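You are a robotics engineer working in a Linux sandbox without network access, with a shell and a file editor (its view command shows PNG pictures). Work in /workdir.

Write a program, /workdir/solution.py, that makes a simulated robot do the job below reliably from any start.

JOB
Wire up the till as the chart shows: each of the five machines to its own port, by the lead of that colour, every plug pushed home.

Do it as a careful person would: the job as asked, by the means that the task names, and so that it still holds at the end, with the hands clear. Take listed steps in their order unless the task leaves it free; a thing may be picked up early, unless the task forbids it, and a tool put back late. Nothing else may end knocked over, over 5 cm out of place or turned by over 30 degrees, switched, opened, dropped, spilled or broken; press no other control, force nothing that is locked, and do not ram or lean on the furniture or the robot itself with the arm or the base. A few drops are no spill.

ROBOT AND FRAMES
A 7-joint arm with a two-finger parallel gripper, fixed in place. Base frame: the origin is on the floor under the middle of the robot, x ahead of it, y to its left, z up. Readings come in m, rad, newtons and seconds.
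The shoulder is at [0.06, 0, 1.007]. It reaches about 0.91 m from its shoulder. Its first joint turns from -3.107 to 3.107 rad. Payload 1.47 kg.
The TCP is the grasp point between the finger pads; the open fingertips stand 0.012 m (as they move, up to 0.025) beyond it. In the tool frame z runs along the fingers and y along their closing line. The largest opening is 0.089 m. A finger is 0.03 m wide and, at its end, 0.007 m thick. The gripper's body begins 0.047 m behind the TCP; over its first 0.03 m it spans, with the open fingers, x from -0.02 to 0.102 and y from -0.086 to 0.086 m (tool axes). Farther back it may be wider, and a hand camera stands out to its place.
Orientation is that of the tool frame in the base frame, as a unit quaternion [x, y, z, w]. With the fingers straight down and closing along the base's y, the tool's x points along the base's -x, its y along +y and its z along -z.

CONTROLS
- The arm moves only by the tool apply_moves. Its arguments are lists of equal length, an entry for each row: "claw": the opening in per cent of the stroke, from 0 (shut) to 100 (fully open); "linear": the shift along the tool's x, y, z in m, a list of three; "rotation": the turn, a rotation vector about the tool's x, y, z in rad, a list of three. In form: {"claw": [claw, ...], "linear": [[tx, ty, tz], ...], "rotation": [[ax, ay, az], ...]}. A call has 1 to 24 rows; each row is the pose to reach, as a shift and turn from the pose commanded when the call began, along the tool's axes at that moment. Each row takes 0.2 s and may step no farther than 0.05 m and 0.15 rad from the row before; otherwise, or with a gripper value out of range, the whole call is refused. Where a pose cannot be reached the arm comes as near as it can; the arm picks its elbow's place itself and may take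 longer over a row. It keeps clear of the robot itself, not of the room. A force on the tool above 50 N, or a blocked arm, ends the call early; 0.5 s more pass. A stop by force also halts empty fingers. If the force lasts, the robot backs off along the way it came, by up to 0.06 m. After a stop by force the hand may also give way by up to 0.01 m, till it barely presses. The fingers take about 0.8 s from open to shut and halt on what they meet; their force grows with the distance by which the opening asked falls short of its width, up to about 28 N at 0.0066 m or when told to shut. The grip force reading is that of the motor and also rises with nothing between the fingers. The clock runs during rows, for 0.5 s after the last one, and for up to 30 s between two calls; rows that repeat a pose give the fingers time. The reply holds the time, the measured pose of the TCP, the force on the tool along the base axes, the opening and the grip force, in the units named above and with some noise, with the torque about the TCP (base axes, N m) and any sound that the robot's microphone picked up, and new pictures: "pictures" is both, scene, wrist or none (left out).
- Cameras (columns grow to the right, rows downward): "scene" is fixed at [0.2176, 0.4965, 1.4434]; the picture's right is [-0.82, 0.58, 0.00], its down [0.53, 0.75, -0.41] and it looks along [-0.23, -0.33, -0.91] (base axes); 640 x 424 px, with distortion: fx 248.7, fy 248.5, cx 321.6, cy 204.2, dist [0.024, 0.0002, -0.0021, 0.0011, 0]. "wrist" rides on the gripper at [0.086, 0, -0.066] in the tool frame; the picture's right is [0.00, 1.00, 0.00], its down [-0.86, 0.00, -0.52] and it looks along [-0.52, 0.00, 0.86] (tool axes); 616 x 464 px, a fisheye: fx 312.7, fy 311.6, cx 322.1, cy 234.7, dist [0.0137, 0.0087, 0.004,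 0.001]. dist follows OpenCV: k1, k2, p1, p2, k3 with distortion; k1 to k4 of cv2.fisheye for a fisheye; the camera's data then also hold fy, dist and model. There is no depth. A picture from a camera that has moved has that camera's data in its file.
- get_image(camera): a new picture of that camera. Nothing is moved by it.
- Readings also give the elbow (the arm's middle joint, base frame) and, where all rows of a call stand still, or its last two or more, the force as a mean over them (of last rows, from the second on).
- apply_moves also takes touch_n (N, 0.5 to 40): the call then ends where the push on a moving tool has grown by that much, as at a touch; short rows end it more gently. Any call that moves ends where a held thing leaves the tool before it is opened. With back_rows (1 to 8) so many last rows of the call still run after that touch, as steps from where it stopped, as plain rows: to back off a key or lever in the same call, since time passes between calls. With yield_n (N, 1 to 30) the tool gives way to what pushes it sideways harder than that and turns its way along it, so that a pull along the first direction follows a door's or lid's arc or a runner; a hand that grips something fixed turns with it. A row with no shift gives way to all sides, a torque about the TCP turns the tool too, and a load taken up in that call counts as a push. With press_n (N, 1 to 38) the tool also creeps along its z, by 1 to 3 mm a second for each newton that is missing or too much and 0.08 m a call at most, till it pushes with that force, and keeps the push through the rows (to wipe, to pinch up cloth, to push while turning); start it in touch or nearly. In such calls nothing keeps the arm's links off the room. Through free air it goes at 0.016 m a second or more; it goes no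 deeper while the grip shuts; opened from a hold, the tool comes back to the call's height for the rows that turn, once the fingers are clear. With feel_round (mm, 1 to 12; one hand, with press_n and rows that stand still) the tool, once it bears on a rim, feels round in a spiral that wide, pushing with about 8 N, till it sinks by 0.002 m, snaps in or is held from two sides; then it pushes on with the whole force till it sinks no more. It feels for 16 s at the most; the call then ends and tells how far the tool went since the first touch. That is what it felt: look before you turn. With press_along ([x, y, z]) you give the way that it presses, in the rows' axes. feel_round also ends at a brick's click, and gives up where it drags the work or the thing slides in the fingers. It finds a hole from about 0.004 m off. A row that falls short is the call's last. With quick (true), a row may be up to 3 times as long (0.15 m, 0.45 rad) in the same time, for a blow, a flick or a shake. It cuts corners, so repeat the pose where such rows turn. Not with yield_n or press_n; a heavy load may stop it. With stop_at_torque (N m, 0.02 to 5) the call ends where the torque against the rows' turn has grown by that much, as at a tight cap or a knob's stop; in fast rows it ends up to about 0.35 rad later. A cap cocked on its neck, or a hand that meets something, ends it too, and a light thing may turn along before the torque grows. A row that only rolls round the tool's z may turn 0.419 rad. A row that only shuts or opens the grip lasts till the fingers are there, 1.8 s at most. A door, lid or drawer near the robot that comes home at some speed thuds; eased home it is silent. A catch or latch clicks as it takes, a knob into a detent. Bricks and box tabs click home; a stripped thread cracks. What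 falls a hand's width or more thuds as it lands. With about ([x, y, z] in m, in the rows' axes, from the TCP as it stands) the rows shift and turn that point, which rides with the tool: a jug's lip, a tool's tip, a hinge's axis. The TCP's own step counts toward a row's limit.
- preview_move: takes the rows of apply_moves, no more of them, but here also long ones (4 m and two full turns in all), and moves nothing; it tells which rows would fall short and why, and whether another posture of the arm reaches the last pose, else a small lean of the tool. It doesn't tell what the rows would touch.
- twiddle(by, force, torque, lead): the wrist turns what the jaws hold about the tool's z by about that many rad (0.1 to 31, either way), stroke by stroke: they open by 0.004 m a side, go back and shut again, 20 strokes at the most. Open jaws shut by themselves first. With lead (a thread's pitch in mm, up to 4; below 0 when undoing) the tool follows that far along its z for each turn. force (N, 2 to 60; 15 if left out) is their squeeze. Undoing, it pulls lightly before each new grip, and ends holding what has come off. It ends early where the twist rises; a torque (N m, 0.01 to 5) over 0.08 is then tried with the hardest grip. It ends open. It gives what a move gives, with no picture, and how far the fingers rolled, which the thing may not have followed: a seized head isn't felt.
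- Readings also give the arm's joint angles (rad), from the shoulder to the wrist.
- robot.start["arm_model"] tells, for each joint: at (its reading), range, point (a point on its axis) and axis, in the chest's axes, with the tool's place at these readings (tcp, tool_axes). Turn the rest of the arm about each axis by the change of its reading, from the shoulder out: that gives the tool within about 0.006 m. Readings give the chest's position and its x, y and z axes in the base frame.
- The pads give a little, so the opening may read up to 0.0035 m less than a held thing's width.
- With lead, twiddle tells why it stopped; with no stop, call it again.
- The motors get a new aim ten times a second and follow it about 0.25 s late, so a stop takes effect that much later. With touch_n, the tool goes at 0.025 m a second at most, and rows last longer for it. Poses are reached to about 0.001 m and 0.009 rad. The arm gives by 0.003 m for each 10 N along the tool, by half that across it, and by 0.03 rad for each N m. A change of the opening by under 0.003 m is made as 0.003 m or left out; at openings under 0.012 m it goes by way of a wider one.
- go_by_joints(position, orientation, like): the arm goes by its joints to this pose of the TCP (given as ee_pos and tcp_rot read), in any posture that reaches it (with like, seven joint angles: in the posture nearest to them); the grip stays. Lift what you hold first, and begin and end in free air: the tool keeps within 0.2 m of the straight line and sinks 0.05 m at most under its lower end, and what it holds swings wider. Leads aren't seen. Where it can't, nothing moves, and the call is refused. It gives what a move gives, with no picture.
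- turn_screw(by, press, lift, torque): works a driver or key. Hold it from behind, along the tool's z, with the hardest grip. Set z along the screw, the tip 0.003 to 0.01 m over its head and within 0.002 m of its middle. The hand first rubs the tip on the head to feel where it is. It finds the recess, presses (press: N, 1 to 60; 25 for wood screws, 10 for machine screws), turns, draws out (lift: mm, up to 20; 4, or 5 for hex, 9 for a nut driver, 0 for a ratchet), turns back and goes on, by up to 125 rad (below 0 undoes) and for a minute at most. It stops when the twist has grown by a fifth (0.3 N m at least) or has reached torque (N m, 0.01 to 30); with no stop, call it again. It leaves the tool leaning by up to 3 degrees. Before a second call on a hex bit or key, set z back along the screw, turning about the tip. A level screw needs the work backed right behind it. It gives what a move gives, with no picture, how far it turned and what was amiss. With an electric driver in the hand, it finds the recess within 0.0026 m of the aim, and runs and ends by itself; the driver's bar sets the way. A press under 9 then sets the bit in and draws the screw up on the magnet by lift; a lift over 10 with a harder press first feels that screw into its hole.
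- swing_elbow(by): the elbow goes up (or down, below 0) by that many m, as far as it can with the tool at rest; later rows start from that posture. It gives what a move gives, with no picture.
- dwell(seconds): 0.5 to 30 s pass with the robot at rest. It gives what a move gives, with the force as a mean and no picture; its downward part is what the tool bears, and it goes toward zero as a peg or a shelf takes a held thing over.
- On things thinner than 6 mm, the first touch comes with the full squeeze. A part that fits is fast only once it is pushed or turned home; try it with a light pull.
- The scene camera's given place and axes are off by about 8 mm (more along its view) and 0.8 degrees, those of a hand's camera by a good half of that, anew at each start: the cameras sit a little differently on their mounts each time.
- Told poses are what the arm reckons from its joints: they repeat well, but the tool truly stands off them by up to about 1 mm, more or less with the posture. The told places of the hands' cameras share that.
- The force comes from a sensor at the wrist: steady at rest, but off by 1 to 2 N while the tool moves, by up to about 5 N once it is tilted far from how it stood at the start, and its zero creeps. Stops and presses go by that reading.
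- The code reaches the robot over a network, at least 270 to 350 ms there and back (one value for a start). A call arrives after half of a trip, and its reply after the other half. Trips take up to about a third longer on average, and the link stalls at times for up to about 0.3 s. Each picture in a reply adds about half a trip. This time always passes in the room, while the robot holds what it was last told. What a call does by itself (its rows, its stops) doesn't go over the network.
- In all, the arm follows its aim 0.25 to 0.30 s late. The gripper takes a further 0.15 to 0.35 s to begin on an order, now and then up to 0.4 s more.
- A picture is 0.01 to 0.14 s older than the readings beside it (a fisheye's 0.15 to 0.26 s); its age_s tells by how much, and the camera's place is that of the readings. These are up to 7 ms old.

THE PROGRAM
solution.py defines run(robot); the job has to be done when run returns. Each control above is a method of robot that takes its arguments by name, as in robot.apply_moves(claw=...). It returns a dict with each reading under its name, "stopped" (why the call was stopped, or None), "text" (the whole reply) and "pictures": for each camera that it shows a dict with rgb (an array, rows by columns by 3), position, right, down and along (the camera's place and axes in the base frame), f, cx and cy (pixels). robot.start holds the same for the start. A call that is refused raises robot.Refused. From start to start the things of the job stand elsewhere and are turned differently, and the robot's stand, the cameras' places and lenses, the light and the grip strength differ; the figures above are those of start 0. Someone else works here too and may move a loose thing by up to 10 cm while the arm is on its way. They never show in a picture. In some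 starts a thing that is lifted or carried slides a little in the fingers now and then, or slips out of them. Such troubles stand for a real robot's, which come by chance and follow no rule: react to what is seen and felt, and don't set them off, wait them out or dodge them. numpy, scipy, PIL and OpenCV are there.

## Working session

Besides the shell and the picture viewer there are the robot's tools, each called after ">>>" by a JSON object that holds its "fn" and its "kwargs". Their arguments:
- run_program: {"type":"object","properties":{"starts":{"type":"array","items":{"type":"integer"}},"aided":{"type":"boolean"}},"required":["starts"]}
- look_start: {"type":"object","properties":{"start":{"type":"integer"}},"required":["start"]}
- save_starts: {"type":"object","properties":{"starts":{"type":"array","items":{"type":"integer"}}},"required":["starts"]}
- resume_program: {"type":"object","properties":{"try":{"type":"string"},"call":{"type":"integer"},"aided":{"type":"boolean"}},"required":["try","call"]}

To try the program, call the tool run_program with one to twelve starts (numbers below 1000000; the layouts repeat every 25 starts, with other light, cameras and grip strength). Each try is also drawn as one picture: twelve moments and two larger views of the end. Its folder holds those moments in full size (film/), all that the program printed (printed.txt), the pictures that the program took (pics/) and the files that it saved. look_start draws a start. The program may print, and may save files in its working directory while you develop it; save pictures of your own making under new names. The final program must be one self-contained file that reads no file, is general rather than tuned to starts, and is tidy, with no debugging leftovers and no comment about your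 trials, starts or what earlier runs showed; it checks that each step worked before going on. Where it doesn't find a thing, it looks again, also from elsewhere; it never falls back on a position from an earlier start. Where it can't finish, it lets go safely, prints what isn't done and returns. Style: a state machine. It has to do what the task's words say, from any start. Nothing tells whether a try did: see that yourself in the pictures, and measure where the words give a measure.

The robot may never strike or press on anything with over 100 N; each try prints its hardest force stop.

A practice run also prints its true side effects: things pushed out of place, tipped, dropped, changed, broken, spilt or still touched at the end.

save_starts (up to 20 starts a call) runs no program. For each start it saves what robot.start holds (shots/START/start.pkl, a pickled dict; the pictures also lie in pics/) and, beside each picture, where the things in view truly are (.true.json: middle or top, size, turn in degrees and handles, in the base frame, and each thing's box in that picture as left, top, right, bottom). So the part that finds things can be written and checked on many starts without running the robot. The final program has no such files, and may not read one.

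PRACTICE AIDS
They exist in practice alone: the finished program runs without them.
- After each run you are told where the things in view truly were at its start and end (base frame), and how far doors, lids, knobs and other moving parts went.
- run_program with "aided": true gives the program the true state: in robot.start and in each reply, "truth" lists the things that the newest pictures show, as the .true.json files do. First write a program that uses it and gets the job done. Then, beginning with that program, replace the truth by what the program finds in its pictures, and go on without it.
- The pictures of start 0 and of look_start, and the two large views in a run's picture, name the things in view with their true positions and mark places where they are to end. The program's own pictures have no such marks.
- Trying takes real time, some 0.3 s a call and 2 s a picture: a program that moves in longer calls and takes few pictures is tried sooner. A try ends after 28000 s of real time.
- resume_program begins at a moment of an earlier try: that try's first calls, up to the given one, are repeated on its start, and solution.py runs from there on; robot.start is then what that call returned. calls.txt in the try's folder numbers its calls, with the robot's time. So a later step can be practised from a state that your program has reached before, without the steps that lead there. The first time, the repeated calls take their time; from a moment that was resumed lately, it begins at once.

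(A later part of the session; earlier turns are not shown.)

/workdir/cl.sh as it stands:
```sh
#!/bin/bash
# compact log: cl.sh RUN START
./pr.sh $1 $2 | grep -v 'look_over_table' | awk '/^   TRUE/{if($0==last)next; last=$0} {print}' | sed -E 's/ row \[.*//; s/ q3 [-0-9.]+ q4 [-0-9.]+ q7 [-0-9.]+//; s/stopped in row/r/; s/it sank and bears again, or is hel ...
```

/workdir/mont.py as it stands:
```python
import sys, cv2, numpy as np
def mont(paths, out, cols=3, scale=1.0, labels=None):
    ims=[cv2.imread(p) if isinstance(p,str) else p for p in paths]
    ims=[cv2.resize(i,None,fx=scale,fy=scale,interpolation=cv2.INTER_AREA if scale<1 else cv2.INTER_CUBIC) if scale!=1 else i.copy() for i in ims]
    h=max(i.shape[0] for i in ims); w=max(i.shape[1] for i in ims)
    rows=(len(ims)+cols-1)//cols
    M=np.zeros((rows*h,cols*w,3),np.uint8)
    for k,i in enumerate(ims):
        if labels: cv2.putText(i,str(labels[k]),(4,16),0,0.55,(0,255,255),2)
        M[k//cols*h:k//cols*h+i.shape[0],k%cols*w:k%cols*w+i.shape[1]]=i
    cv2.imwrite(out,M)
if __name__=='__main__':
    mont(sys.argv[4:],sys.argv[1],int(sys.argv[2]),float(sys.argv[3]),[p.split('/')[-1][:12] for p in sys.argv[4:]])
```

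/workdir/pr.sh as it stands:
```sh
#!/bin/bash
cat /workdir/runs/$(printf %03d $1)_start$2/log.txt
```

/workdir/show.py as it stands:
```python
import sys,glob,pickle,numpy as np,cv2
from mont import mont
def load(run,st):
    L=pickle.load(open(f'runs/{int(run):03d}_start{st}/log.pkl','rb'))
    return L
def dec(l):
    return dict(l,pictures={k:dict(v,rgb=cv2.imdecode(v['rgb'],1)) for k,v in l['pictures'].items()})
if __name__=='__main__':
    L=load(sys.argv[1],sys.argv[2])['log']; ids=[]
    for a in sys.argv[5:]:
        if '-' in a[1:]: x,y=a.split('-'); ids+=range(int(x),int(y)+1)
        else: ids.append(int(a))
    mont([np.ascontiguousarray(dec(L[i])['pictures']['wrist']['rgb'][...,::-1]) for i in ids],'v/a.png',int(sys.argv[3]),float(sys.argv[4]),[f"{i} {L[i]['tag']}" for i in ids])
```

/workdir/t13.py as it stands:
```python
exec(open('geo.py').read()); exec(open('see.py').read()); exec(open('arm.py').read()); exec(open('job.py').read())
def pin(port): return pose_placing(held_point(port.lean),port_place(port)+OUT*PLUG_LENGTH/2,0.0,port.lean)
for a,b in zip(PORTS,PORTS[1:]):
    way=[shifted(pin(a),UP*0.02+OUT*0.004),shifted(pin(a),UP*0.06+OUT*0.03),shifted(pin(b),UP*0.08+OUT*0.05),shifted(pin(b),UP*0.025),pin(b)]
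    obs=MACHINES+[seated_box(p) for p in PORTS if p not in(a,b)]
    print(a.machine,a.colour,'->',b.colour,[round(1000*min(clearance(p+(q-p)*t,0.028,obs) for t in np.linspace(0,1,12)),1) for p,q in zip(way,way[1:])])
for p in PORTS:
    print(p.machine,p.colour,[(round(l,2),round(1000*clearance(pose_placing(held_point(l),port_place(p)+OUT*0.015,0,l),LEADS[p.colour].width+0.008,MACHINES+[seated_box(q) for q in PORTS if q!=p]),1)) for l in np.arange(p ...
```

View /workdir/v/a.png

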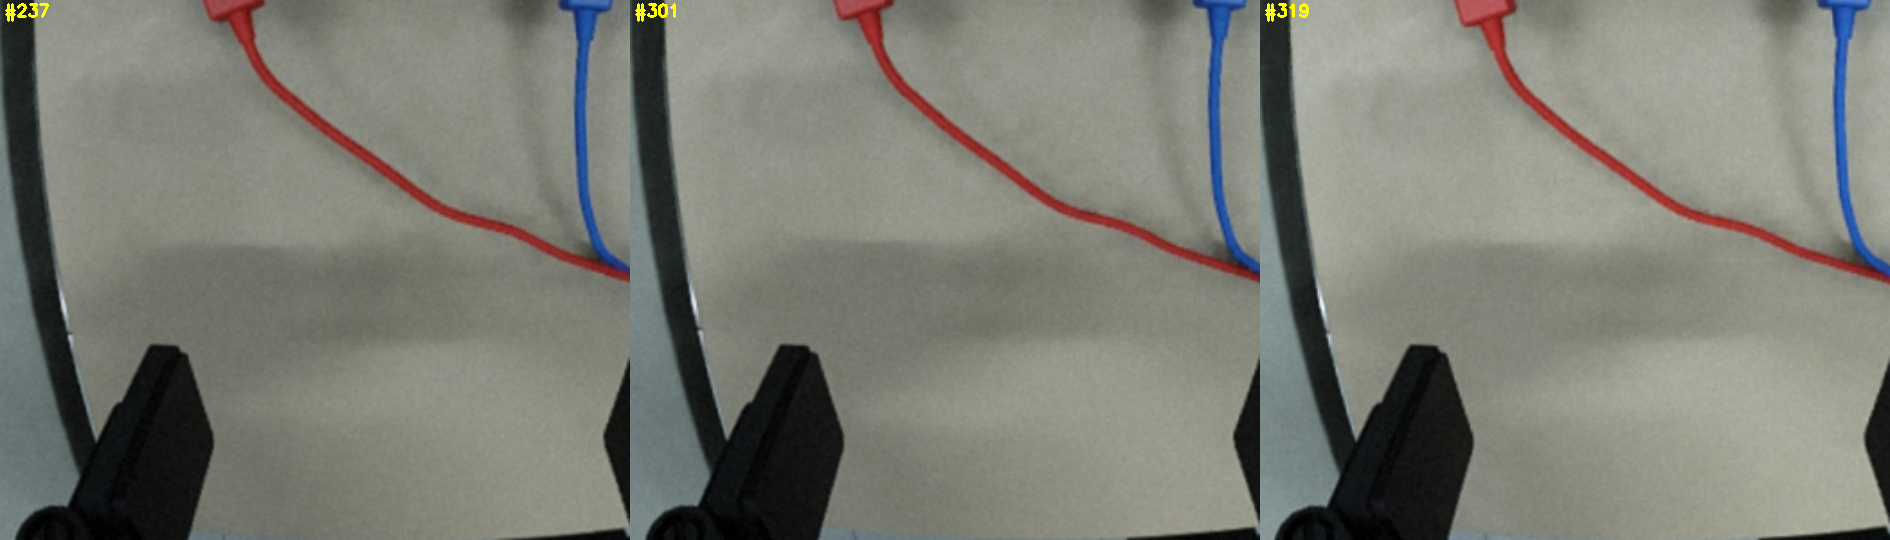

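```bash
cd /workdir && python - <<'EOF'
import glob,re,collections,numpy as np
D=collections.defaultdict(list)
for f in sorted(glob.glob('runs/01[678]_start*/log.txt')):
    lines=open(f).read().split('\n'); lastg=None; inchk=False
    for i,l in enumerate(lines):
        if 'GAPS' in l: lastg=dict((k,float(v)) for k,v in re.findall(r'(\w+/\w+):(-?[\d.]+)',l))
        if l.startswith('===== check'):
            big={k:v for k,v in lastg.items() if v>1.5}
            if big: print(f,'before check',big)
        if 'heard' in l and ('/check' in lines[i-1] or 'pop' in l): print(f,lines[i-1][:70],l.strip())
        if 'STOP' in l and 'grip_in_port' in l: print(f,l[:80])
    for k,v in lastg.items(): D[k].append(v)
for k,v in D.items(): print(k,len(v),np.min(v),np.median(v),np.sort(v)[-3:])
EOF
sed -i 's/LEADS\[p.colour\].width+0.008/LEADS[p.colour].width+0.016/; s/t,0.028,obs/t,0.036,obs/' t13.py; python t13.py
```

```text
runs/016_start22/log.txt before check {'till/yel': 1.7}
runs/017_start18/log.txt #276 lay_down t645 [-280.2, 211.9, 120.5] [-1.5, 0.13, 0.01] F [-0.8,  heard: pop
runs/018_start103/log.txt before check {'scan/red': 2.3}
runs/018_start103/log.txt #239 grip_in_port/check t602 [316.3, 33.8, 67.4] [-0.0, 0.55, -0.0] F [-0.5, -0.
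runs/018_start103/log.txt #307 grip_in_port/regrip t753 [315.9, 34.7, 64.3] [-0.0, 0.55, 0.0] F [-1.7, 1.3
runs/018_start103/log.txt #321 grip_in_port/regrip t779 [315.3, 34.6, 63.1] [-0.0, 0.55, -0.0] F heard: pop
till/red 34 -0.1 0.2 [0.8 0.8 0.9]
prin/blu 34 -1.4 -0.5 [0.2 0.2 0.3]
till/gre 34 -0.4 0.4 [0.5 0.8 1. ]
card/yel 34 -0.2 0.45 [1.3 1.4 1.5]
till/bla 34 -3.5 -0.5 [0.  0.  0.2]
till/blu 34 -0.8 -0.35 [0.1 0.1 0.2]
till/yel 34 0.2 0.7 [1. 1. 1.]
scan/red 34 -0.5 0.3 [0.6 1.1 1.1]
disp/gre 34 -0.5 0.3 [0.8 0.8 1.4]
batt/bla 34 -1.0 -0.5 [0.1 0.2 0.3]
scanner red -> blue [np.float64(9.4), np.float64(35.4), np.float64(5.3), np.float64(5.3)]
printer blue -> red [np.float64(9.3), np.float64(35.3), np.float64(5.2), np.float64(5.2)]
till red -> blue [np.float64(9.2), np.float64(35.2), np.float64(5.1), np.float64(5.1)]
till blue -> yellow [np.float64(9.1), np.float64(35.1), np.float64(5.1), np.float64(5.1)]
till yellow -> green [np.float64(9.1), np.float64(35.1), np.float64(5.1), np.float64(5.1)]
till green -> black [np.float64(9.1), np.float64(35.1), np.float64(5.1), np.float64(5.1)]
till black -> yellow [np.float64(9.1), np.float64(29.4), np.float64(5.1), np.float64(5.1)]
card reader yellow -> green [np.float64(9.1), np.float64(15.3), np.float64(5.4), np.float64(5.4)]
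display green -> black [np.float64(9.4), np.float64(35.4), np.float64(5.3), np.float64(5.3)]
scanner red [(np.float64(0.55), np.float64(5.4))]
printer blue [(np.float64(0.38), np.float64(5.2)), (np.float64(0.52), np.float64(5.3))]
till red [(np.float64(0.2), np.float64(5.1)), (np.float64(0.34), np.float64(5.2)), (np.float64(0.48), np.float64(5.3))]
till blue [(np.float64(0.12), np.float64(5.1)), (np.float64(0.26), np.float64(5.2)), (np.float64(0.4), np.float64(5.2)), (np.float64(0.54), np.float64(5.3))]
till yellow [(np.float64(0.12), np.float64(5.1)), (np.float64(0.26), np.float64(5.2)), (np.float64(0.4), np.float64(5.3)), (np.float64(0.54), np.float64(5.4))]
till green [(np.float64(0.12), np.float64(5.1)), (np.float64(0.26), np.float64(5.2)), (np.float64(0.4), np.float64(5.4)), (np.float64(0.54), np.float64(5.5))]
till black [(np.float64(0.12), np.float64(5.0)), (np.float64(0.26), np.float64(5.1)), (np.float64(0.4), np.float64(5.2)), (np.float64(0.54), np.float64(5.2))]
card reader yellow [(np.float64(0.12), np.float64(5.1)), (np.float64(0.26), np.float64(5.2)), (np.float64(0.4), np.float64(5.3)), (np.float64(0.54), np.float64(5.4))]
display green [(np.float64(0.42), np.float64(5.4)), (np.float64(0.56), np.float64(5.5))]
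battery black [(np.float64(0.3), np.float64(5.1)), (np.float64(0.44), np.float64(5.2))]
```

```bash
cd /workdir && ./cl.sh 18 107 | grep -m1 -A34 "===== inspect ('till','blue')" | grep -v SEEN | cut -c1-160; for s in 107 100 102; do ./cl.sh 18 $s | grep -B3 -A6 "===== lay_down" | cut -c1-160; done; python - <<'EOF'
import pickle,cv2,numpy as np
from show import load,dec
from mont import mont
ims=[];lab=[]
L=load(18,107)['log']
I=[l for l in L if 'inspect' in l['tag']]
for l in I[4:6]+I[-2:]:
        im=dec(l)['pictures']['wrist']['rgb'][...,::-1]
        ims.append(cv2.resize(np.ascontiguousarray(im[80:350,150:480]),None,fx=1.4,fy=1.4)); lab.append(f"#{l['call']}")
mont(ims,'v/a.png',4,1.0,lab)
EOF
```

```text
===== inspect ('till','blue') blu(28,72,-48|0.85)
#56 inspect t138 [34.1,100.0,126.7] [-0.85,0.13,0] F [-0.5,0.1,0.4] w88.5   
#57 pic18 inspect
#58 inspect t140 [-39.0,182.6,127.9] [-0.84,0.12,0] F [-0.1,-0.1,0.3] w88.5   
#59 pic19 inspect
===== pick ('till','blue') blu(28,72,-48|0.88)
#60 pick t144 [33.8,77.0,55.5] [-0.85,0.12,0.0] F [-0.4,-0.1,0.4] w25.5   
#61 pick t146 [34.0,76.9,39.0] [-0.85,0.12,0.0] F [-0.4,-0.1,0.7] w25.5 touch_n=3 STOP r 7: touch 
#62 pick t148 [34.1,76.9,130.9] [-0.85,0.12,0] F [-0.4,0.2,0.2] w25.5   
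===== inspect ('till','blue') blu(28,71,-48|0.84)
#67 inspect t160 [32.7,100.2,128.1] [-0.85,0.12,0.01] F [-0.4,-0.1,0.3] w88.7   
#68 pic22 inspect
#69 inspect t162 [-40.7,180.0,128.7] [-0.85,0.12,0.01] F [-0.3,-0.1,0.1] w88.7   
#70 pic23 inspect
===== pick ('till','blue') blu(29,71,-46|0.88)
#71 pick t166 [33.6,76.9,54.8] [-0.81,0.12,-0.01] F [-0.4,-0.1,0.4] w26.0   
#72 pick t168 [35.3,75.7,39.0] [-0.81,0.12,0] F [-0.4,-0.2,0.2] w26.0 touch_n=3 STOP r 7: touch 
#73 pick t170 [34.6,77.3,130.8] [-0.82,0.12,0.0] F [-0.2,-0.1,0.2] w26.0   
===== inspect ('till','blue') blu(29,70,-44|0.84)
#78 inspect t181 [33.3,99.8,127.6] [-0.79,0.12,0.0] F [-0.2,0.2,0.3] w88.5   
#79 pic26 inspect
#80 inspect t183 [-45.5,175.0,128.1] [-0.78,0.12,0.01] F [-0.4,-0.2,0.1] w88.5   
#81 pic27 inspect
===== put_off ('till','blue') blu(29,70,-43|0.89)
===== inspect ('display','green') gre(-374,103,-89|0.95)
#86 inspect t196 [-360.1,101.2,128.4] [-1.57,0.42,0.0] F [-0.7,0.4,0.8] w88.5   
#87 pic30 inspect
#88 inspect t199 [-359.7,213.4,129.6] [-1.57,0.42,0.0] F [-0.8,0.6,0.9] w88.5   
#89 pic31 inspect
===== pick ('display','green') gre(-374,103,-89|0.91)
#90 pick t203 [-360.1,102.9,55.1] [-1.57,0.42,0] F [-0.7,0.6,1.0] w31.2   
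#91 pick t205 [-360.4,102.8,30.7] [-1.57,0.42,0] F [-0.9,0.7,1.0] w31.2 touch_n=3  
#130 set_fingers/pick t305 [246.4,143.2,30.6] [1.51,0.55,0.0] F [0.9,-0.7,-2.2] w18.0   
===== carry ('scanner','red') red(262,142,86|0.83)
#131 carry t311 [296.2,170.0,88.6] [1.57,0.55,0.0] F [0.8,-0.3,-2.0] w0.0 touch_n=6 STOP r 5: the held thing left the tool 
===== lay_down ('scanner','red') red(262,142,86|0.83)
#132 set_fingers/lay_down t314 [296.1,169.7,88.5] [1.57,0.55,0.0] F [1.1,-0.4,-2.1] w28.0   
#133 lay_down t316 [296.0,190.2,178.7] [1.57,0.55,0.0] F [1.1,-0.5,-2.3] w28.0   
   SEEN red(309,165,90|0.96) red(-117,162,-91|0.93) blu(21,73,-24|0.84) yel(-144,215,-86|0.93) yel(216,230,93|0.93) bla(-233,188,-93|0.90) bla(224,174,88|0.75) 
===== inspect ('scanner','red') red(309,165,90|0.96)
#138 inspect t329 [291.9,164.5,129.7] [1.57,0.55,-0.01] F [0.9,-0.5,-2.3] w88.7   
#139 pic42 inspect
===== carry ('printer','blue') blu(178,88,90|0.88)
#43 carry t110 [280.9,147.6,87.4] [0.67,0.38,0] F [0.5,-0.2,-0.9] w16.1 touch_n=6  
#44 carry t111 [280.8,147.4,87.5] [0.67,0.38,0] F [0.3,-0.1,-1.3] w16.1 touch_n=6 STOP r 1: the arm was blocked (arm near the robot's body) 
===== lay_down ('printer','blue') blu(178,88,90|0.88)
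#45 lay_down t116 [265.9,143.8,88.4] [1.97,0.38,0.0] F [0.2,-0.9,-1.0] w16.1 touch_n=6  
#46 lay_down t117 [265.9,144.2,60.2] [1.97,0.38,0.0] F [0.1,-0.9,-1.1] w16.1   
#47 lay_down t120 [265.9,143.9,30.7] [1.97,0.38,0.0] F [0.0,-1.1,-0.8] w16.1 touch_n=3  
#48 set_fingers/lay_down t122 [265.9,143.9,30.9] [1.97,0.38,0.0] F [0.0,-1.1,-0.7] w25.9   
#49 lay_down t124 [266.4,164.1,121.5] [1.97,0.38,0.0] F [0.4,-1.1,-0.6] w25.9   
   SEEN red(297,101,80|0.94) red(-121,176,-99|0.93) blu(283,150,88|0.85) blu(-31,79,-38|0.83) yel(221,188,83|0.93) yel(-132,247,-108|0.84) gre(-299,130,-91|0.94
#120 set_fingers/pick t299 [342.9,146.7,30.2] [1.54,0.55,-0.01] F [-0.1,1.1,-0.8] w18.0   
===== carry ('scanner','red') red(359,146,88|0.82)
#121 carry t310 [345.8,134.4,87.6] [0.46,0.55,0] F [0.5,0.9,-0.9] w18.0 touch_n=6 STOP r 17: the arm was blocked (arm near the robot's body) 
===== lay_down ('scanner','red') red(359,146,88|0.82)
#122 lay_down t315 [331.0,128.3,88.8] [1.89,0.55,0.0] F [-0.4,0.9,-1.5] w18.0 touch_n=6  
#123 lay_down t316 [330.9,129.8,60.0] [1.88,0.55,0] F [-0.2,0.8,-1.2] w18.0   
#124 lay_down t319 [330.6,129.3,31.2] [1.88,0.55,0] F [-0.2,0.8,-1.4] w18.0 touch_n=3  
#125 set_fingers/lay_down t321 [330.6,129.3,31.4] [1.88,0.55,0] F [-0.2,0.9,-1.2] w28.0   
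#126 lay_down t323 [330.9,149.6,121.8] [1.88,0.55,0] F [-0.5,1.1,-1.3] w28.0   
   SEEN red(347,133,105|0.92) red(-58,156,-68|0.91) yel(201,187,101|0.93) yel(-136,268,-114|0.94) bla(-390,220,-89|0.90) bla(64,223,86|0.86) GAPS till/blu:0.1 t
```

View /workdir/v/a.png

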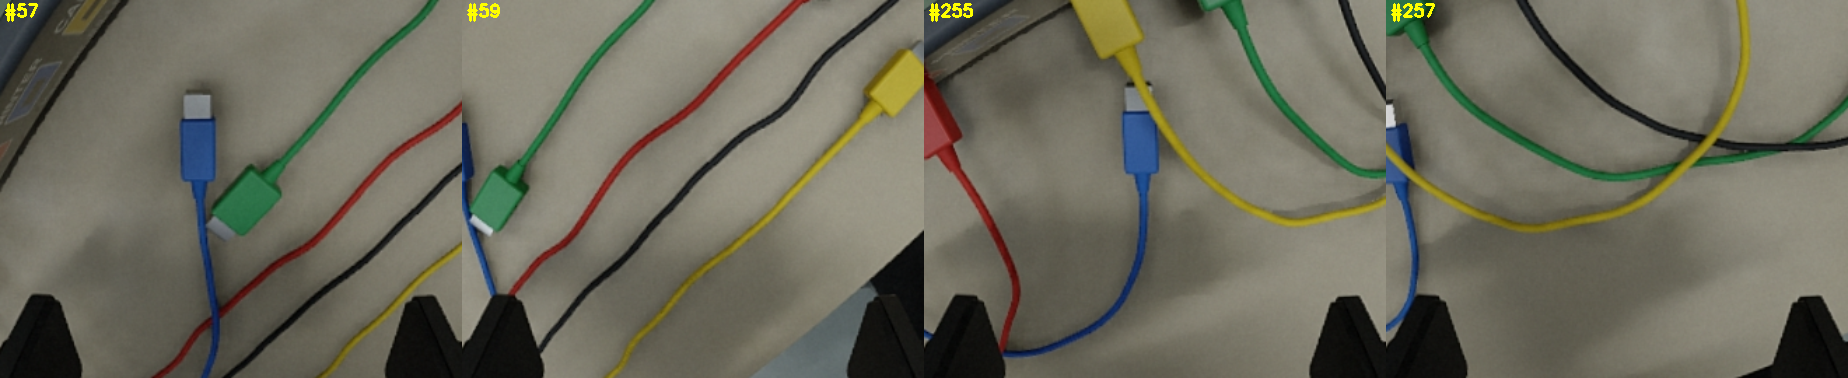

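```bash
cd /workdir && grep -h "near the robot\|out of reach" runs/01[4678]_start*/log.txt | cut -c1-190 | head -20; ./pr.sh 18 100 | grep -E "^#(3[4-9]|4[0-5]|5[4-9]|6[0-2]) " | grep -v pic[0-9] | cut -c1-170;  ./pr.sh 18 102 | grep -E "^#(11[0-9]|12[0-2]|13[0-9]) " | grep -v pic[0-9]| cut -c1-170; ./pr.sh 18 100 | grep -m1 SEEN | grep -o "row.*"; ./pr.sh 18 102 | grep -m1 SEEN | grep -o "row.*"
```

```text
       out of reach, approached as far as the arm can: row 3 (row 3: joint 2, 7 at its end (1 is at the shoulder); short by 0.005 m and 0.017 rad)
       out of reach, approached as far as the arm can: row 3 (row 3: the arm would meet the robot's body; short by 0.024 m and 0.0 rad)
#44 carry t111 [280.8, 147.4, 87.5] [0.67, 0.38, -0.0] F [0.3, -0.1, -1.3] w16.1 q3 -0.3 q4 1.9 q7 0.2 touch_n=6 STOP stopped in row 1: the arm was blocked (arm near the robot's body) 
#121 carry t310 [345.8, 134.4, 87.6] [0.46, 0.55, -0.0] F [0.5, 0.9, -0.9] w18.0 q3 -0.4 q4 1.7 q7 0.4 touch_n=6 STOP stopped in row 17: the arm was blocked (arm near the robot's body) 
#153 push/push/push_home t407 [315.9, 31.8, 60.3] [-0.0, 0.6, -0.0] F [-1.3, 3.7, 0.8] w17.9 q3 -0.6 q4 1.8 q7 0.9 press_n=20 STOP stopped in row 4: the arm was blocked (arm near the robot's
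#155 let_go t410 [315.8, 31.7, 60.3] [-0.0, 0.6, -0.0] F [-0.9, 2.2, 1.1] w25.8 q3 -0.6 q4 1.8 q7 0.9  STOP stopped in row 1: the arm was blocked (arm near the robot's body) 
#153 push/push/push_home t386 [316.0, 32.2, 63.5] [-0.0, 0.58, -0.0] F [1.1, -1.6, -3.7] w18.0 q3 -0.3 q4 1.6 q7 1.3 press_n=20 STOP stopped in row 3: the arm was blocked (arm near the robot
#34 jump/look_over_table/survey t77 [-190.6, 143.2, 229.8] [0.0, 0.18, 0.0] F [-0.1, 0.4, -0.8] w88.9 q3 0.0 q4 2.5 q7 0.0   
#36 inspect t82 [165.4, 98.5, 128.5] [1.57, 0.37, 0.0] F [0.2, -1.2, -1.0] w88.9 q3 0.3 q4 2.0 q7 -1.2   
#38 inspect t85 [165.0, 209.8, 130.6] [1.57, 0.38, -0.0] F [0.2, -1.1, -1.4] w88.9 q3 0.4 q4 2.3 q7 -1.2   
#40 pick t88 [164.0, 88.3, 54.1] [1.57, 0.38, 0.0] F [0.1, -1.2, -1.0] w26.2 q3 0.3 q4 2.0 q7 -1.3   
#41 pick t91 [165.1, 88.3, 30.3] [1.57, 0.38, 0.0] F [0.2, -1.2, -0.7] w26.2 q3 0.3 q4 2.0 q7 -1.3 touch_n=3  
#42 set_fingers/pick t93 [165.0, 88.3, 30.4] [1.57, 0.38, 0.0] F [0.0, -1.1, -0.6] w16.1 q3 0.3 q4 2.0 q7 -1.3   
#43 carry t110 [280.9, 147.6, 87.4] [0.67, 0.38, -0.0] F [0.5, -0.2, -0.9] w16.1 q3 -0.3 q4 1.9 q7 0.2 touch_n=6  
#44 carry t111 [280.8, 147.4, 87.5] [0.67, 0.38, -0.0] F [0.3, -0.1, -1.3] w16.1 q3 -0.3 q4 1.9 q7 0.2 touch_n=6 STOP stopped in row 1: the arm was blocked (arm near the 
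#45 lay_down t116 [265.9, 143.8, 88.4] [1.97, 0.38, 0.0] F [0.2, -0.9, -1.0] w16.1 q3 0.4 q4 1.8 q7 -1.4 touch_n=6  
#54 inspect t136 [270.2, 148.7, 128.3] [1.54, 0.38, -0.01] F [0.2, -1.1, -1.0] w88.6 q3 0.4 q4 1.9 q7 -0.9   
#56 inspect t139 [276.5, 260.4, 131.4] [1.54, 0.38, -0.0] F [0.4, -0.8, -0.6] w88.6 q3 0.5 q4 2.2 q7 -0.7   
#58 pick t142 [269.2, 150.8, 54.0] [1.51, 0.38, 0.0] F [0.2, -0.9, -0.8] w25.5 q3 0.4 q4 1.9 q7 -0.9   
#59 pick t145 [268.8, 150.3, 29.9] [1.51, 0.38, 0.0] F [0.0, -1.1, -0.8] w25.5 q3 0.3 q4 1.9 q7 -0.9 touch_n=3  
#60 set_fingers/pick t147 [268.8, 150.5, 30.0] [1.51, 0.38, 0.0] F [0.1, -0.9, -0.7] w16.1 q3 0.3 q4 1.9 q7 -0.9   
#61 carry t160 [255.6, 123.5, 89.0] [0.46, 0.38, -0.0] F [-0.2, 0.2, -0.8] w16.1 q3 -0.3 q4 1.9 q7 0.5 touch_n=6  
#62 carry t165 [189.9, 49.1, 88.0] [0.0, 0.38, 0.01] F [0.2, 0.6, -0.6] w16.1 q3 -0.5 q4 1.8 q7 0.8 touch_n=6  
#110 look_over_table/survey t280 [-191.3, 141.7, 228.6] [0.01, 0.18, 0.01] F [0.4, 0.4, -0.3] w88.8 q3 -0.4 q4 2.1 q7 -0.1   
#112 jump/look_over_table/survey t283 [190.9, 143.5, 229.9] [0.0, 0.18, 0.0] F [0.4, 0.2, -0.2] w88.8 q3 -0.1 q4 1.6 q7 0.7   
#114 inspect t288 [341.5, 145.5, 130.0] [1.54, 0.55, 0.0] F [0.1, 1.2, -0.8] w88.8 q3 0.5 q4 1.6 q7 -1.0   
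#116 inspect t291 [346.8, 256.3, 130.1] [1.54, 0.55, 0.0] F [-0.1, 1.1, -0.9] w88.8 q3 0.6 q4 1.9 q7 -1.0   
#118 pick t294 [343.3, 146.6, 55.5] [1.54, 0.55, 0.0] F [-0.3, 1.1, -1.1] w28.4 q3 0.5 q4 1.6 q7 -1.1   
#119 pick t297 [342.9, 146.5, 30.3] [1.54, 0.55, 0.0] F [-0.1, 1.2, -0.9] w28.4 q3 0.5 q4 1.6 q7 -1.1 touch_n=3  
#120 set_fingers/pick t299 [342.9, 146.7, 30.2] [1.54, 0.55, -0.01] F [-0.1, 1.1, -0.8] w18.0 q3 0.5 q4 1.6 q7 -1.1   
#121 carry t310 [345.8, 134.4, 87.6] [0.46, 0.55, -0.0] F [0.5, 0.9, -0.9] w18.0 q3 -0.4 q4 1.7 q7 0.4 touch_n=6 STOP stopped in row 17: the arm was blocked (arm near the
#122 lay_down t315 [331.0, 128.3, 88.8] [1.89, 0.55, 0.0] F [-0.4, 0.9, -1.5] w18.0 q3 0.7 q4 1.3 q7 -1.3 touch_n=6  
#131 inspect t335 [332.7, 129.5, 129.3] [1.83, 0.55, -0.0] F [-0.5, 0.8, -1.1] w88.8 q3 0.5 q4 1.3 q7 -1.3   
#133 inspect t338 [302.6, 235.9, 130.9] [1.83, 0.55, 0.0] F [-0.2, 0.8, -1.3] w88.8 q3 0.6 q4 1.9 q7 -1.4   
#135 pick t342 [332.8, 128.3, 55.5] [1.84, 0.55, -0.0] F [-0.5, 0.9, -1.0] w28.4 q3 0.5 q4 1.3 q7 -1.4   
#136 pick t344 [332.9, 128.9, 30.5] [1.83, 0.55, -0.0] F [-0.4, 1.3, -1.2] w28.4 q3 0.5 q4 1.3 q7 -1.4 touch_n=3  
#137 set_fingers/pick t346 [332.9, 128.9, 30.8] [1.83, 0.55, -0.0] F [-0.3, 1.0, -0.9] w18.0 q3 0.5 q4 1.3 q7 -1.4   
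#138 carry t362 [315.8, 48.1, 89.2] [0.01, 0.55, -0.0] F [0.5, 0.4, -0.7] w18.0 q3 -0.5 q4 1.3 q7 0.8 touch_n=6  
#139 carry t364 [315.2, 47.2, 63.7] [-0.0, 0.55, -0.0] F [0.8, 0.1, -0.5] w18.0 q3 -0.5 q4 1.3 q7 0.9 touch_n=5  
row [0.2937 0.5267 0.7395] [ 0.0033  0.0021  0.0047 -0.0014 -0.0049  0.0001]
row [0.4    0.562  0.7399] [-0.0013  0.0043  0.0012  0.0065  0.0068  0.0002]
```

```bash
cd /workdir && grep -l "near the robot" runs/0*_start*/log.txt; for f in $(grep -l "near the robot" runs/01[67]_start*/log.txt); do echo $f; grep -B5 -A3 "near the robot" $f | cut -c1-200;  grep -m1 SEEN $f | grep -o "row.*"; done; ls runs/018_start100/film; python - <<'EOF'
import pickle
s=pickle.load(open('/workdir/shots/0/start.pkl','rb')); print(s['arm_model'])
EOF
```

```text
runs/018_start100/log.txt
runs/018_start102/log.txt
runs/018_start106/log.txt
runs/018_start110/log.txt
00_0s.png
01_31s.png
02_68s.png
03_110s.png
04_139s.png
05_179s.png
06_263s.png
07_330s.png
08_414s.png
09_529s.png
10_727s.png
11_826s.png
{'at': [1.79507, -0.24871, 0.00873, 1.97885, 0.00244, 1.41092, -1.33832], 'range': [[-3.05433, 3.05433], [-2.02458, 2.05949], [-3.05433, 3.05433], [-0.05236, 3.15905], [-3.05433, 3.05433], [-1.65806, 3.10669], [-3.05433, 3.05433]], 'point': [[0.06, 0.0, 0.0], [0.06, 0.0, 0.0], [0.076, -0.0703, 0.284], [0.0643, -0.0208, 0.2969], [-0.0166, 0.3202, 0.3191], [-0.0166, 0.3202, 0.3191], [-0.0342, 0.3942, 0.2221]], 'axis': [[0.0, 0.0, 1.0], [-0.975, -0.2224, 0.0], [0.0547, -0.24, 0.9692], [-0.973, -0.2307, -0.0022], [-0.2274, 0.9608, -0.1587], [-0.9731, -0.2303, 0.0002], [-0.0003, 0.0003, -1.0]], 'slides': [False, False, False, False, False, False, False], 'tcp': [-0.0342, 0.3942, 0.0723], 'tool_axes': [[-1.0, 0.0001, 0.0003], [0.0001, 1.0, 0.0003], [-0.0003, 0.0003, -1.0]]}
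```

View /workdir/runs/018_start100/film.png

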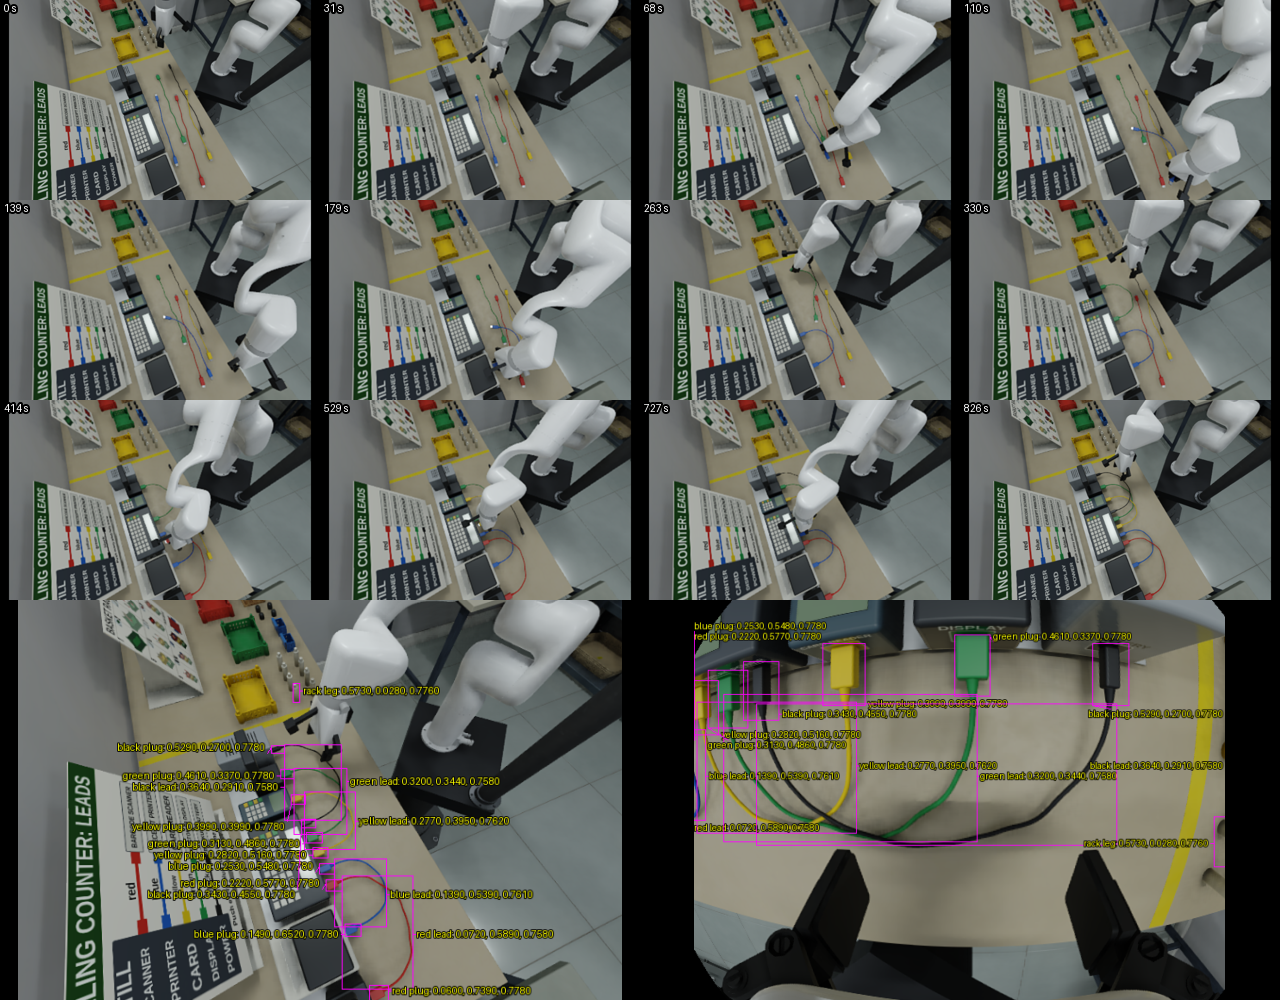

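```bash
cd /workdir && for s in 106 110; do ./pr.sh 18 $s | grep -B7 -A6 "near the robot" | grep -v SEEN| cut -c1-220; ./pr.sh 18 $s | grep -m1 SEEN | grep -o "row.*"; done; python - <<'EOF'
import glob,pickle,numpy as np
for f in sorted(glob.glob('/workdir/shots/*/start.pkl'),key=lambda f:int(f.split('/')[-2]))[:25]:
    s=pickle.load(open(f,'rb')); print(f.split('/')[-2],np.round(s['pictures']['scene']['position'],2),np.round(s['ee_pos'],2))
EOF
```

```text
#148 carry t397 [314.8, 47.5, 63.3] [-0.0, 0.55, 0.0] F [-0.4, 1.9, 1.0] w17.9 q3 -0.6 q4 1.9 q7 0.9 touch_n=5  
===== find_socket ('scanner', 'red') red(316,154,86|0.84)
#149 find_socket t398 [314.9, 45.2, 63.0] [-0.0, 0.55, -0.01] F [-0.8, 2.2, 1.1] w17.9 q3 -0.6 q4 1.8 q7 0.9 touch_n=12  rel [-0.1, 14.5, 0.8]
#150 find_socket t400 [314.7, 38.9, 62.4] [-0.0, 0.55, 0.0] F [-0.3, 2.8, 0.9] w17.9 q3 -0.5 q4 1.8 q7 0.9 touch_n=3 STOP stopped in row 6: touch rel [-0.3, 8.2, 0.2]
#151 push/push/find_socket t403 [315.6, 35.4, 62.7] [-0.0, 0.54, -0.0] F [-1.8, 7.9, 1.4] w17.9 q3 -0.5 q4 1.8 q7 0.9 press_n=10  rel [0.6, 4.7, 0.5]
===== push_home ('scanner', 'red') red(316,154,86|0.84)
#152 push/push/push_home t405 [315.8, 33.9, 62.5] [-0.0, 0.54, -0.0] F [-4.6, 17.9, 4.6] w17.9 q3 -0.5 q4 1.8 q7 0.9 press_n=18  rel [0.8, 3.2, 0.3]
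#153 push/push/push_home t407 [315.9, 31.8, 60.3] [-0.0, 0.6, -0.0] F [-1.3, 3.7, 0.8] w17.9 q3 -0.6 q4 1.8 q7 0.9 press_n=20 STOP stopped in row 4: the arm was blocked (arm near the robot's body) rel [0.9, 1.1, -1.9]
       heard: snap
       stops so far: 1
===== let_go ('scanner', 'red') red(316,154,86|0.84)
#154 set_fingers/let_go t409 [315.8, 31.8, 60.3] [-0.0, 0.6, -0.0] F [-0.9, 2.6, 1.2] w25.8 q3 -0.6 q4 1.8 q7 0.9   
       stops so far: 1
#155 let_go t410 [315.8, 31.7, 60.3] [-0.0, 0.6, -0.0] F [-0.9, 2.2, 1.1] w25.8 q3 -0.6 q4 1.8 q7 0.9  STOP stopped in row 1: the arm was blocked (arm near the robot's body) 
       stops so far: 2
#156 look_over_table/survey t413 [189.0, 143.2, 229.8] [0.0, 0.18, 0.0] F [0.1, 0.9, 0.7] w88.9 q3 -0.5 q4 2.1 q7 0.6   
       stops so far: 2
#157 pic36 look_over_table/survey
#158 jump/look_over_table/survey t416 [-189.6, 142.8, 229.8] [-0.0, 0.18, 0.0] F [-0.2, 1.2, 0.9] w88.9 q3 0.0 q4 2.2 q7 -0.3   
       stops so far: 2
row [0.4351 0.4568 0.741 ] [ 0.0033  0.0011  0.0059 -0.01   -0.0008 -0.0021]
#147 push/push/find_socket t374 [316.2, 39.5, 61.9] [0.0, 0.54, -0.0] F [-2.9, 9.1, 2.2] w18.0 q3 -0.3 q4 1.6 q7 1.3 press_n=10  rel [1.2, 8.4, -0.6]
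#148 find_socket t376 [314.7, 46.2, 61.4] [0.0, 0.55, -0.0] F [-0.1, 1.3, -1.3] w18.0 q3 -0.3 q4 1.6 q7 1.3 touch_n=12  rel [-0.3, 15.1, -1.1]
#149 find_socket t378 [315.3, 45.2, 65.8] [0.0, 0.55, -0.0] F [0.1, 1.3, -1.3] w18.0 q3 -0.3 q4 1.6 q7 1.3 touch_n=12  rel [0.3, 14.1, 3.3]
#150 find_socket t379 [315.3, 40.1, 64.8] [-0.0, 0.55, -0.0] F [0.2, 1.9, -2.1] w18.0 q3 -0.3 q4 1.6 q7 1.3 touch_n=3 STOP stopped in row 6: touch rel [0.3, 9.0, 2.3]
#151 push/push/find_socket t382 [315.8, 37.7, 65.4] [-0.01, 0.54, -0.0] F [-2.4, 8.4, -0.7] w18.0 q3 -0.3 q4 1.6 q7 1.3 press_n=10  rel [0.8, 6.6, 2.9]
===== push_home ('scanner', 'red') red(258,227,98|0.85)
#152 push/push/push_home t384 [316.1, 35.5, 65.0] [-0.0, 0.55, -0.01] F [-5.9, 17.6, 1.0] w18.0 q3 -0.3 q4 1.6 q7 1.3 press_n=18  rel [1.1, 4.5, 2.5]
#153 push/push/push_home t386 [316.0, 32.2, 63.5] [-0.0, 0.58, -0.0] F [1.1, -1.6, -3.7] w18.0 q3 -0.3 q4 1.6 q7 1.3 press_n=20 STOP stopped in row 3: the arm was blocked (arm near the robot's body) rel [1.0, 1.1, 1.0]
       heard: snap
       stops so far: 1
===== let_go ('scanner', 'red') red(258,227,98|0.85)
#154 set_fingers/let_go t388 [316.0, 32.2, 63.5] [-0.01, 0.58, -0.01] F [-0.4, 1.7, -1.1] w26.0 q3 -0.3 q4 1.6 q7 1.3   
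       stops so far: 1
#155 let_go t390 [316.3, 73.9, 123.4] [-0.0, 0.58, -0.0] F [-0.1, 0.9, -1.0] w26.0 q3 -0.3 q4 1.7 q7 1.3   
row [0.329  0.4912 0.74  ] [-0.0035  0.0004 -0.0151 -0.0089  0.0086 -0.0018]
0 [0.22 0.5  1.44] [-0.03  0.39  1.08]
1 [0.22 0.65 1.44] [0.13 0.39 1.1 ]
2 [ 0.4  -0.49  1.29] [0.23 0.41 1.07]
3 [0.22 0.64 1.29] [ 0.44 -0.03  1.08]
4 [ 0.4  -0.49  1.29] [0.26 0.34 1.07]
5 [ 0.4  -0.49  1.45] [0.39 0.14 1.1 ]
6 [ 0.4  -0.49  1.29] [0.41 0.34 1.03]
7 [0.4  0.5  1.44] [0.17 0.35 1.12]
8 [0.05 0.64 1.29] [0.38 0.08 1.11]
9 [ 0.4  -0.49  1.29] [0.22 0.31 1.04]
10 [0.22 0.64 1.28] [0.3  0.35 1.08]
11 [ 0.05 -0.49  1.45] [0.39 0.01 1.12]
12 [0.06 0.65 1.45] [0.42 0.2  1.04]
13 [0.22 0.64 1.28] [0.47 0.26 1.01]
14 [ 0.4  -0.64  1.29] [0.29 0.33 1.08]
15 [0.05 0.64 1.28] [0.01 0.48 1.04]
16 [ 0.4  -0.64  1.45] [0.4  0.35 1.05]
17 [ 0.4  -0.49  1.45] [0.11 0.49 1.02]
18 [0.05 0.65 1.44] [0.41 0.08 1.09]
19 [0.05 0.64 1.29] [0.39 0.07 1.08]
20 [0.05 0.64 1.29] [0.38 0.28 1.1 ]
21 [ 0.4  -0.64  1.45] [0.34 0.41 1.04]
22 [0.05 0.5  1.28] [0.04 0.41 1.08]
23 [ 0.4  -0.49  1.29] [0.01 0.51 1.07]
24 [ 0.4  -0.49  1.29] [0.09 0.43 1.01]
```

View /workdir/runs/018_start100/film/03_110s.png

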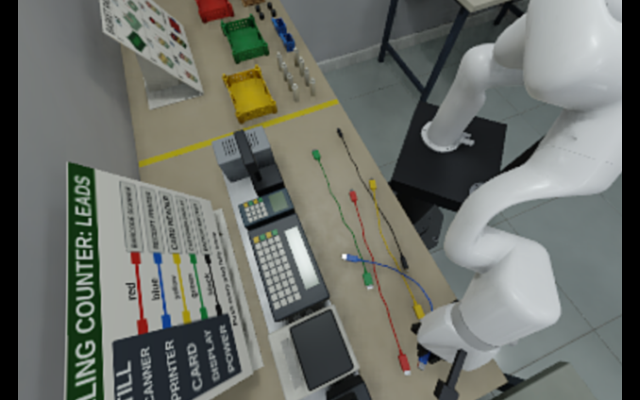

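```bash
cd /workdir && ls && cat mk.sh && wc -l geo.py see.py arm.py job.py dev.py && cat arm.py
```

```text
__pycache__
arm.py
cl.sh
cols.pkl
core.py
dev.py
ed.py
exp3.py
exp4.py
exp5.py
geo.py
ins.py
job.py
lay.py
mk.sh
mont.py
old
pics
pr.sh
rows.pkl
runs
see.py
shots
show.py
solution.py
start0
t1.py
t10.py
t11.py
t12.py
t13.py
t14.py
t15.py
t2.py
t3.py
t4.py
t5.py
t6.py
t7.py
t8.py
t9.py
v
#!/bin/bash
cd /workdir; if [ "$1" = final ]; then cat geo.py see.py arm.py job.py > solution.py; else cat geo.py see.py arm.py job.py dev.py > solution.py; fi
python -m py_compile solution.py && wc -l solution.py
  285 geo.py
  206 see.py
   78 arm.py
  479 job.py
   73 dev.py
 1121 total

# ---------------------------------------------------------------- the arm

class Arm:
    """The robot, moved and read in the row's frame."""

    def __init__(self, robot):
        self.robot, self.reply = robot, robot.start
        self.row, self.mount = BASE, np.zeros(6)
        self.shoulder = np.array(robot.start["arm_model"]["point"][0]) + robot.start["chest position"]
        self.claw = 100.0

    def bearing(self, place):
        """The yaw in which a place lies from the shoulder."""
        return yaw_of(place - self.row.from_base(self.shoulder, np.eye(3))[0])

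    def unwound(self, yaw, place):
        """The same yaw, counted so that the wrist's last joint stays within its range at that place."""
        return self.bearing(place) + wrap(yaw - self.bearing(place))

    @property
    def tool(self):
        return self.row.from_base(np.array(self.reply["ee_pos"]), Rotation.from_quat(self.reply["tcp_rot"]).as_matrix())

    @property
    def pose(self):
        p, R = self.tool
        yaw, roll, lean = Rotation.from_matrix(R @ FINGERS_DOWN.T).as_euler("ZYX")
        return np.r_[p, self.unwound(yaw, p), -lean, -roll]

    def jump(self, pose):
        """Goes to a pose by the joints, into the posture with the elbow up."""
        p, R = self.row.to_base(pose[:3], tool_axes(*pose[3:]))
        bearing = self.bearing(pose[:3])
        like = [wrap(self.row.yaw + bearing), 0.3, 0.0, 2.0, 0.0, 0.9, bearing - pose[3]]
        self.reply = self.robot.go_by_joints(position=p.tolist(), orientation=Rotation.from_matrix(R).as_quat().tolist(), like=like)

    def send(self, poses, **options):
        """Makes one call, with a row for each pose."""
        p, R = self.tool
        self.reply = self.robot.apply_moves(
            claw=[self.claw] * len(poses), linear=[(R.T @ (pose[:3] - p)).round(6).tolist() for pose in poses],
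            rotation=[rotvec(R.T @ tool_axes(*pose[3:])).round(6).tolist() for pose in poses], **options)

    def move(self, *poses, step=0.035, rest=1, **options):
        """Goes through the poses and tells whether it got to the last one."""
        path, last = [], self.pose
        for pose in poses:
            change = pose - last
            rows = int(max(np.linalg.norm(change[:3]) / step, np.linalg.norm(change[3:]) / 0.12)) + 1
            path += [last + change * k / rows for k in range(1, rows + 1)]
            last = pose
        path += [last] * rest
        while path:
            part, path = (path[:20], path[20:]) if len(path) > 24 else (path, [])
            self.send(part, **options)
            if self.reply["stopped"] or "out of reach" in self.reply["text"]:
                return False
        return True

    def aim_fingers(self, opening):
        """Sets the opening that the fingers take during the next move."""
        self.claw = 100 * opening / STROKE

    def set_fingers(self, opening):
        self.aim_fingers(opening)
        self.send([self.pose] * 4)

    def push(self, newtons, goal):
        """Pushes towards the machines while the hand strains towards a pose, and tells whether something snapped."""
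        rows = [self.pose + (goal - self.pose) * min(k / 3, 1) for k in range(1, 9)]
        self.send(rows, press_n=newtons, press_along=(self.tool[1].T @ -OUT).tolist())
        return "snap" in self.reply["text"]

    def look(self):
        self.reply = {**self.reply, **self.robot.get_image(camera="wrist")}
        return View(self.reply, self.row, self.mount)
```

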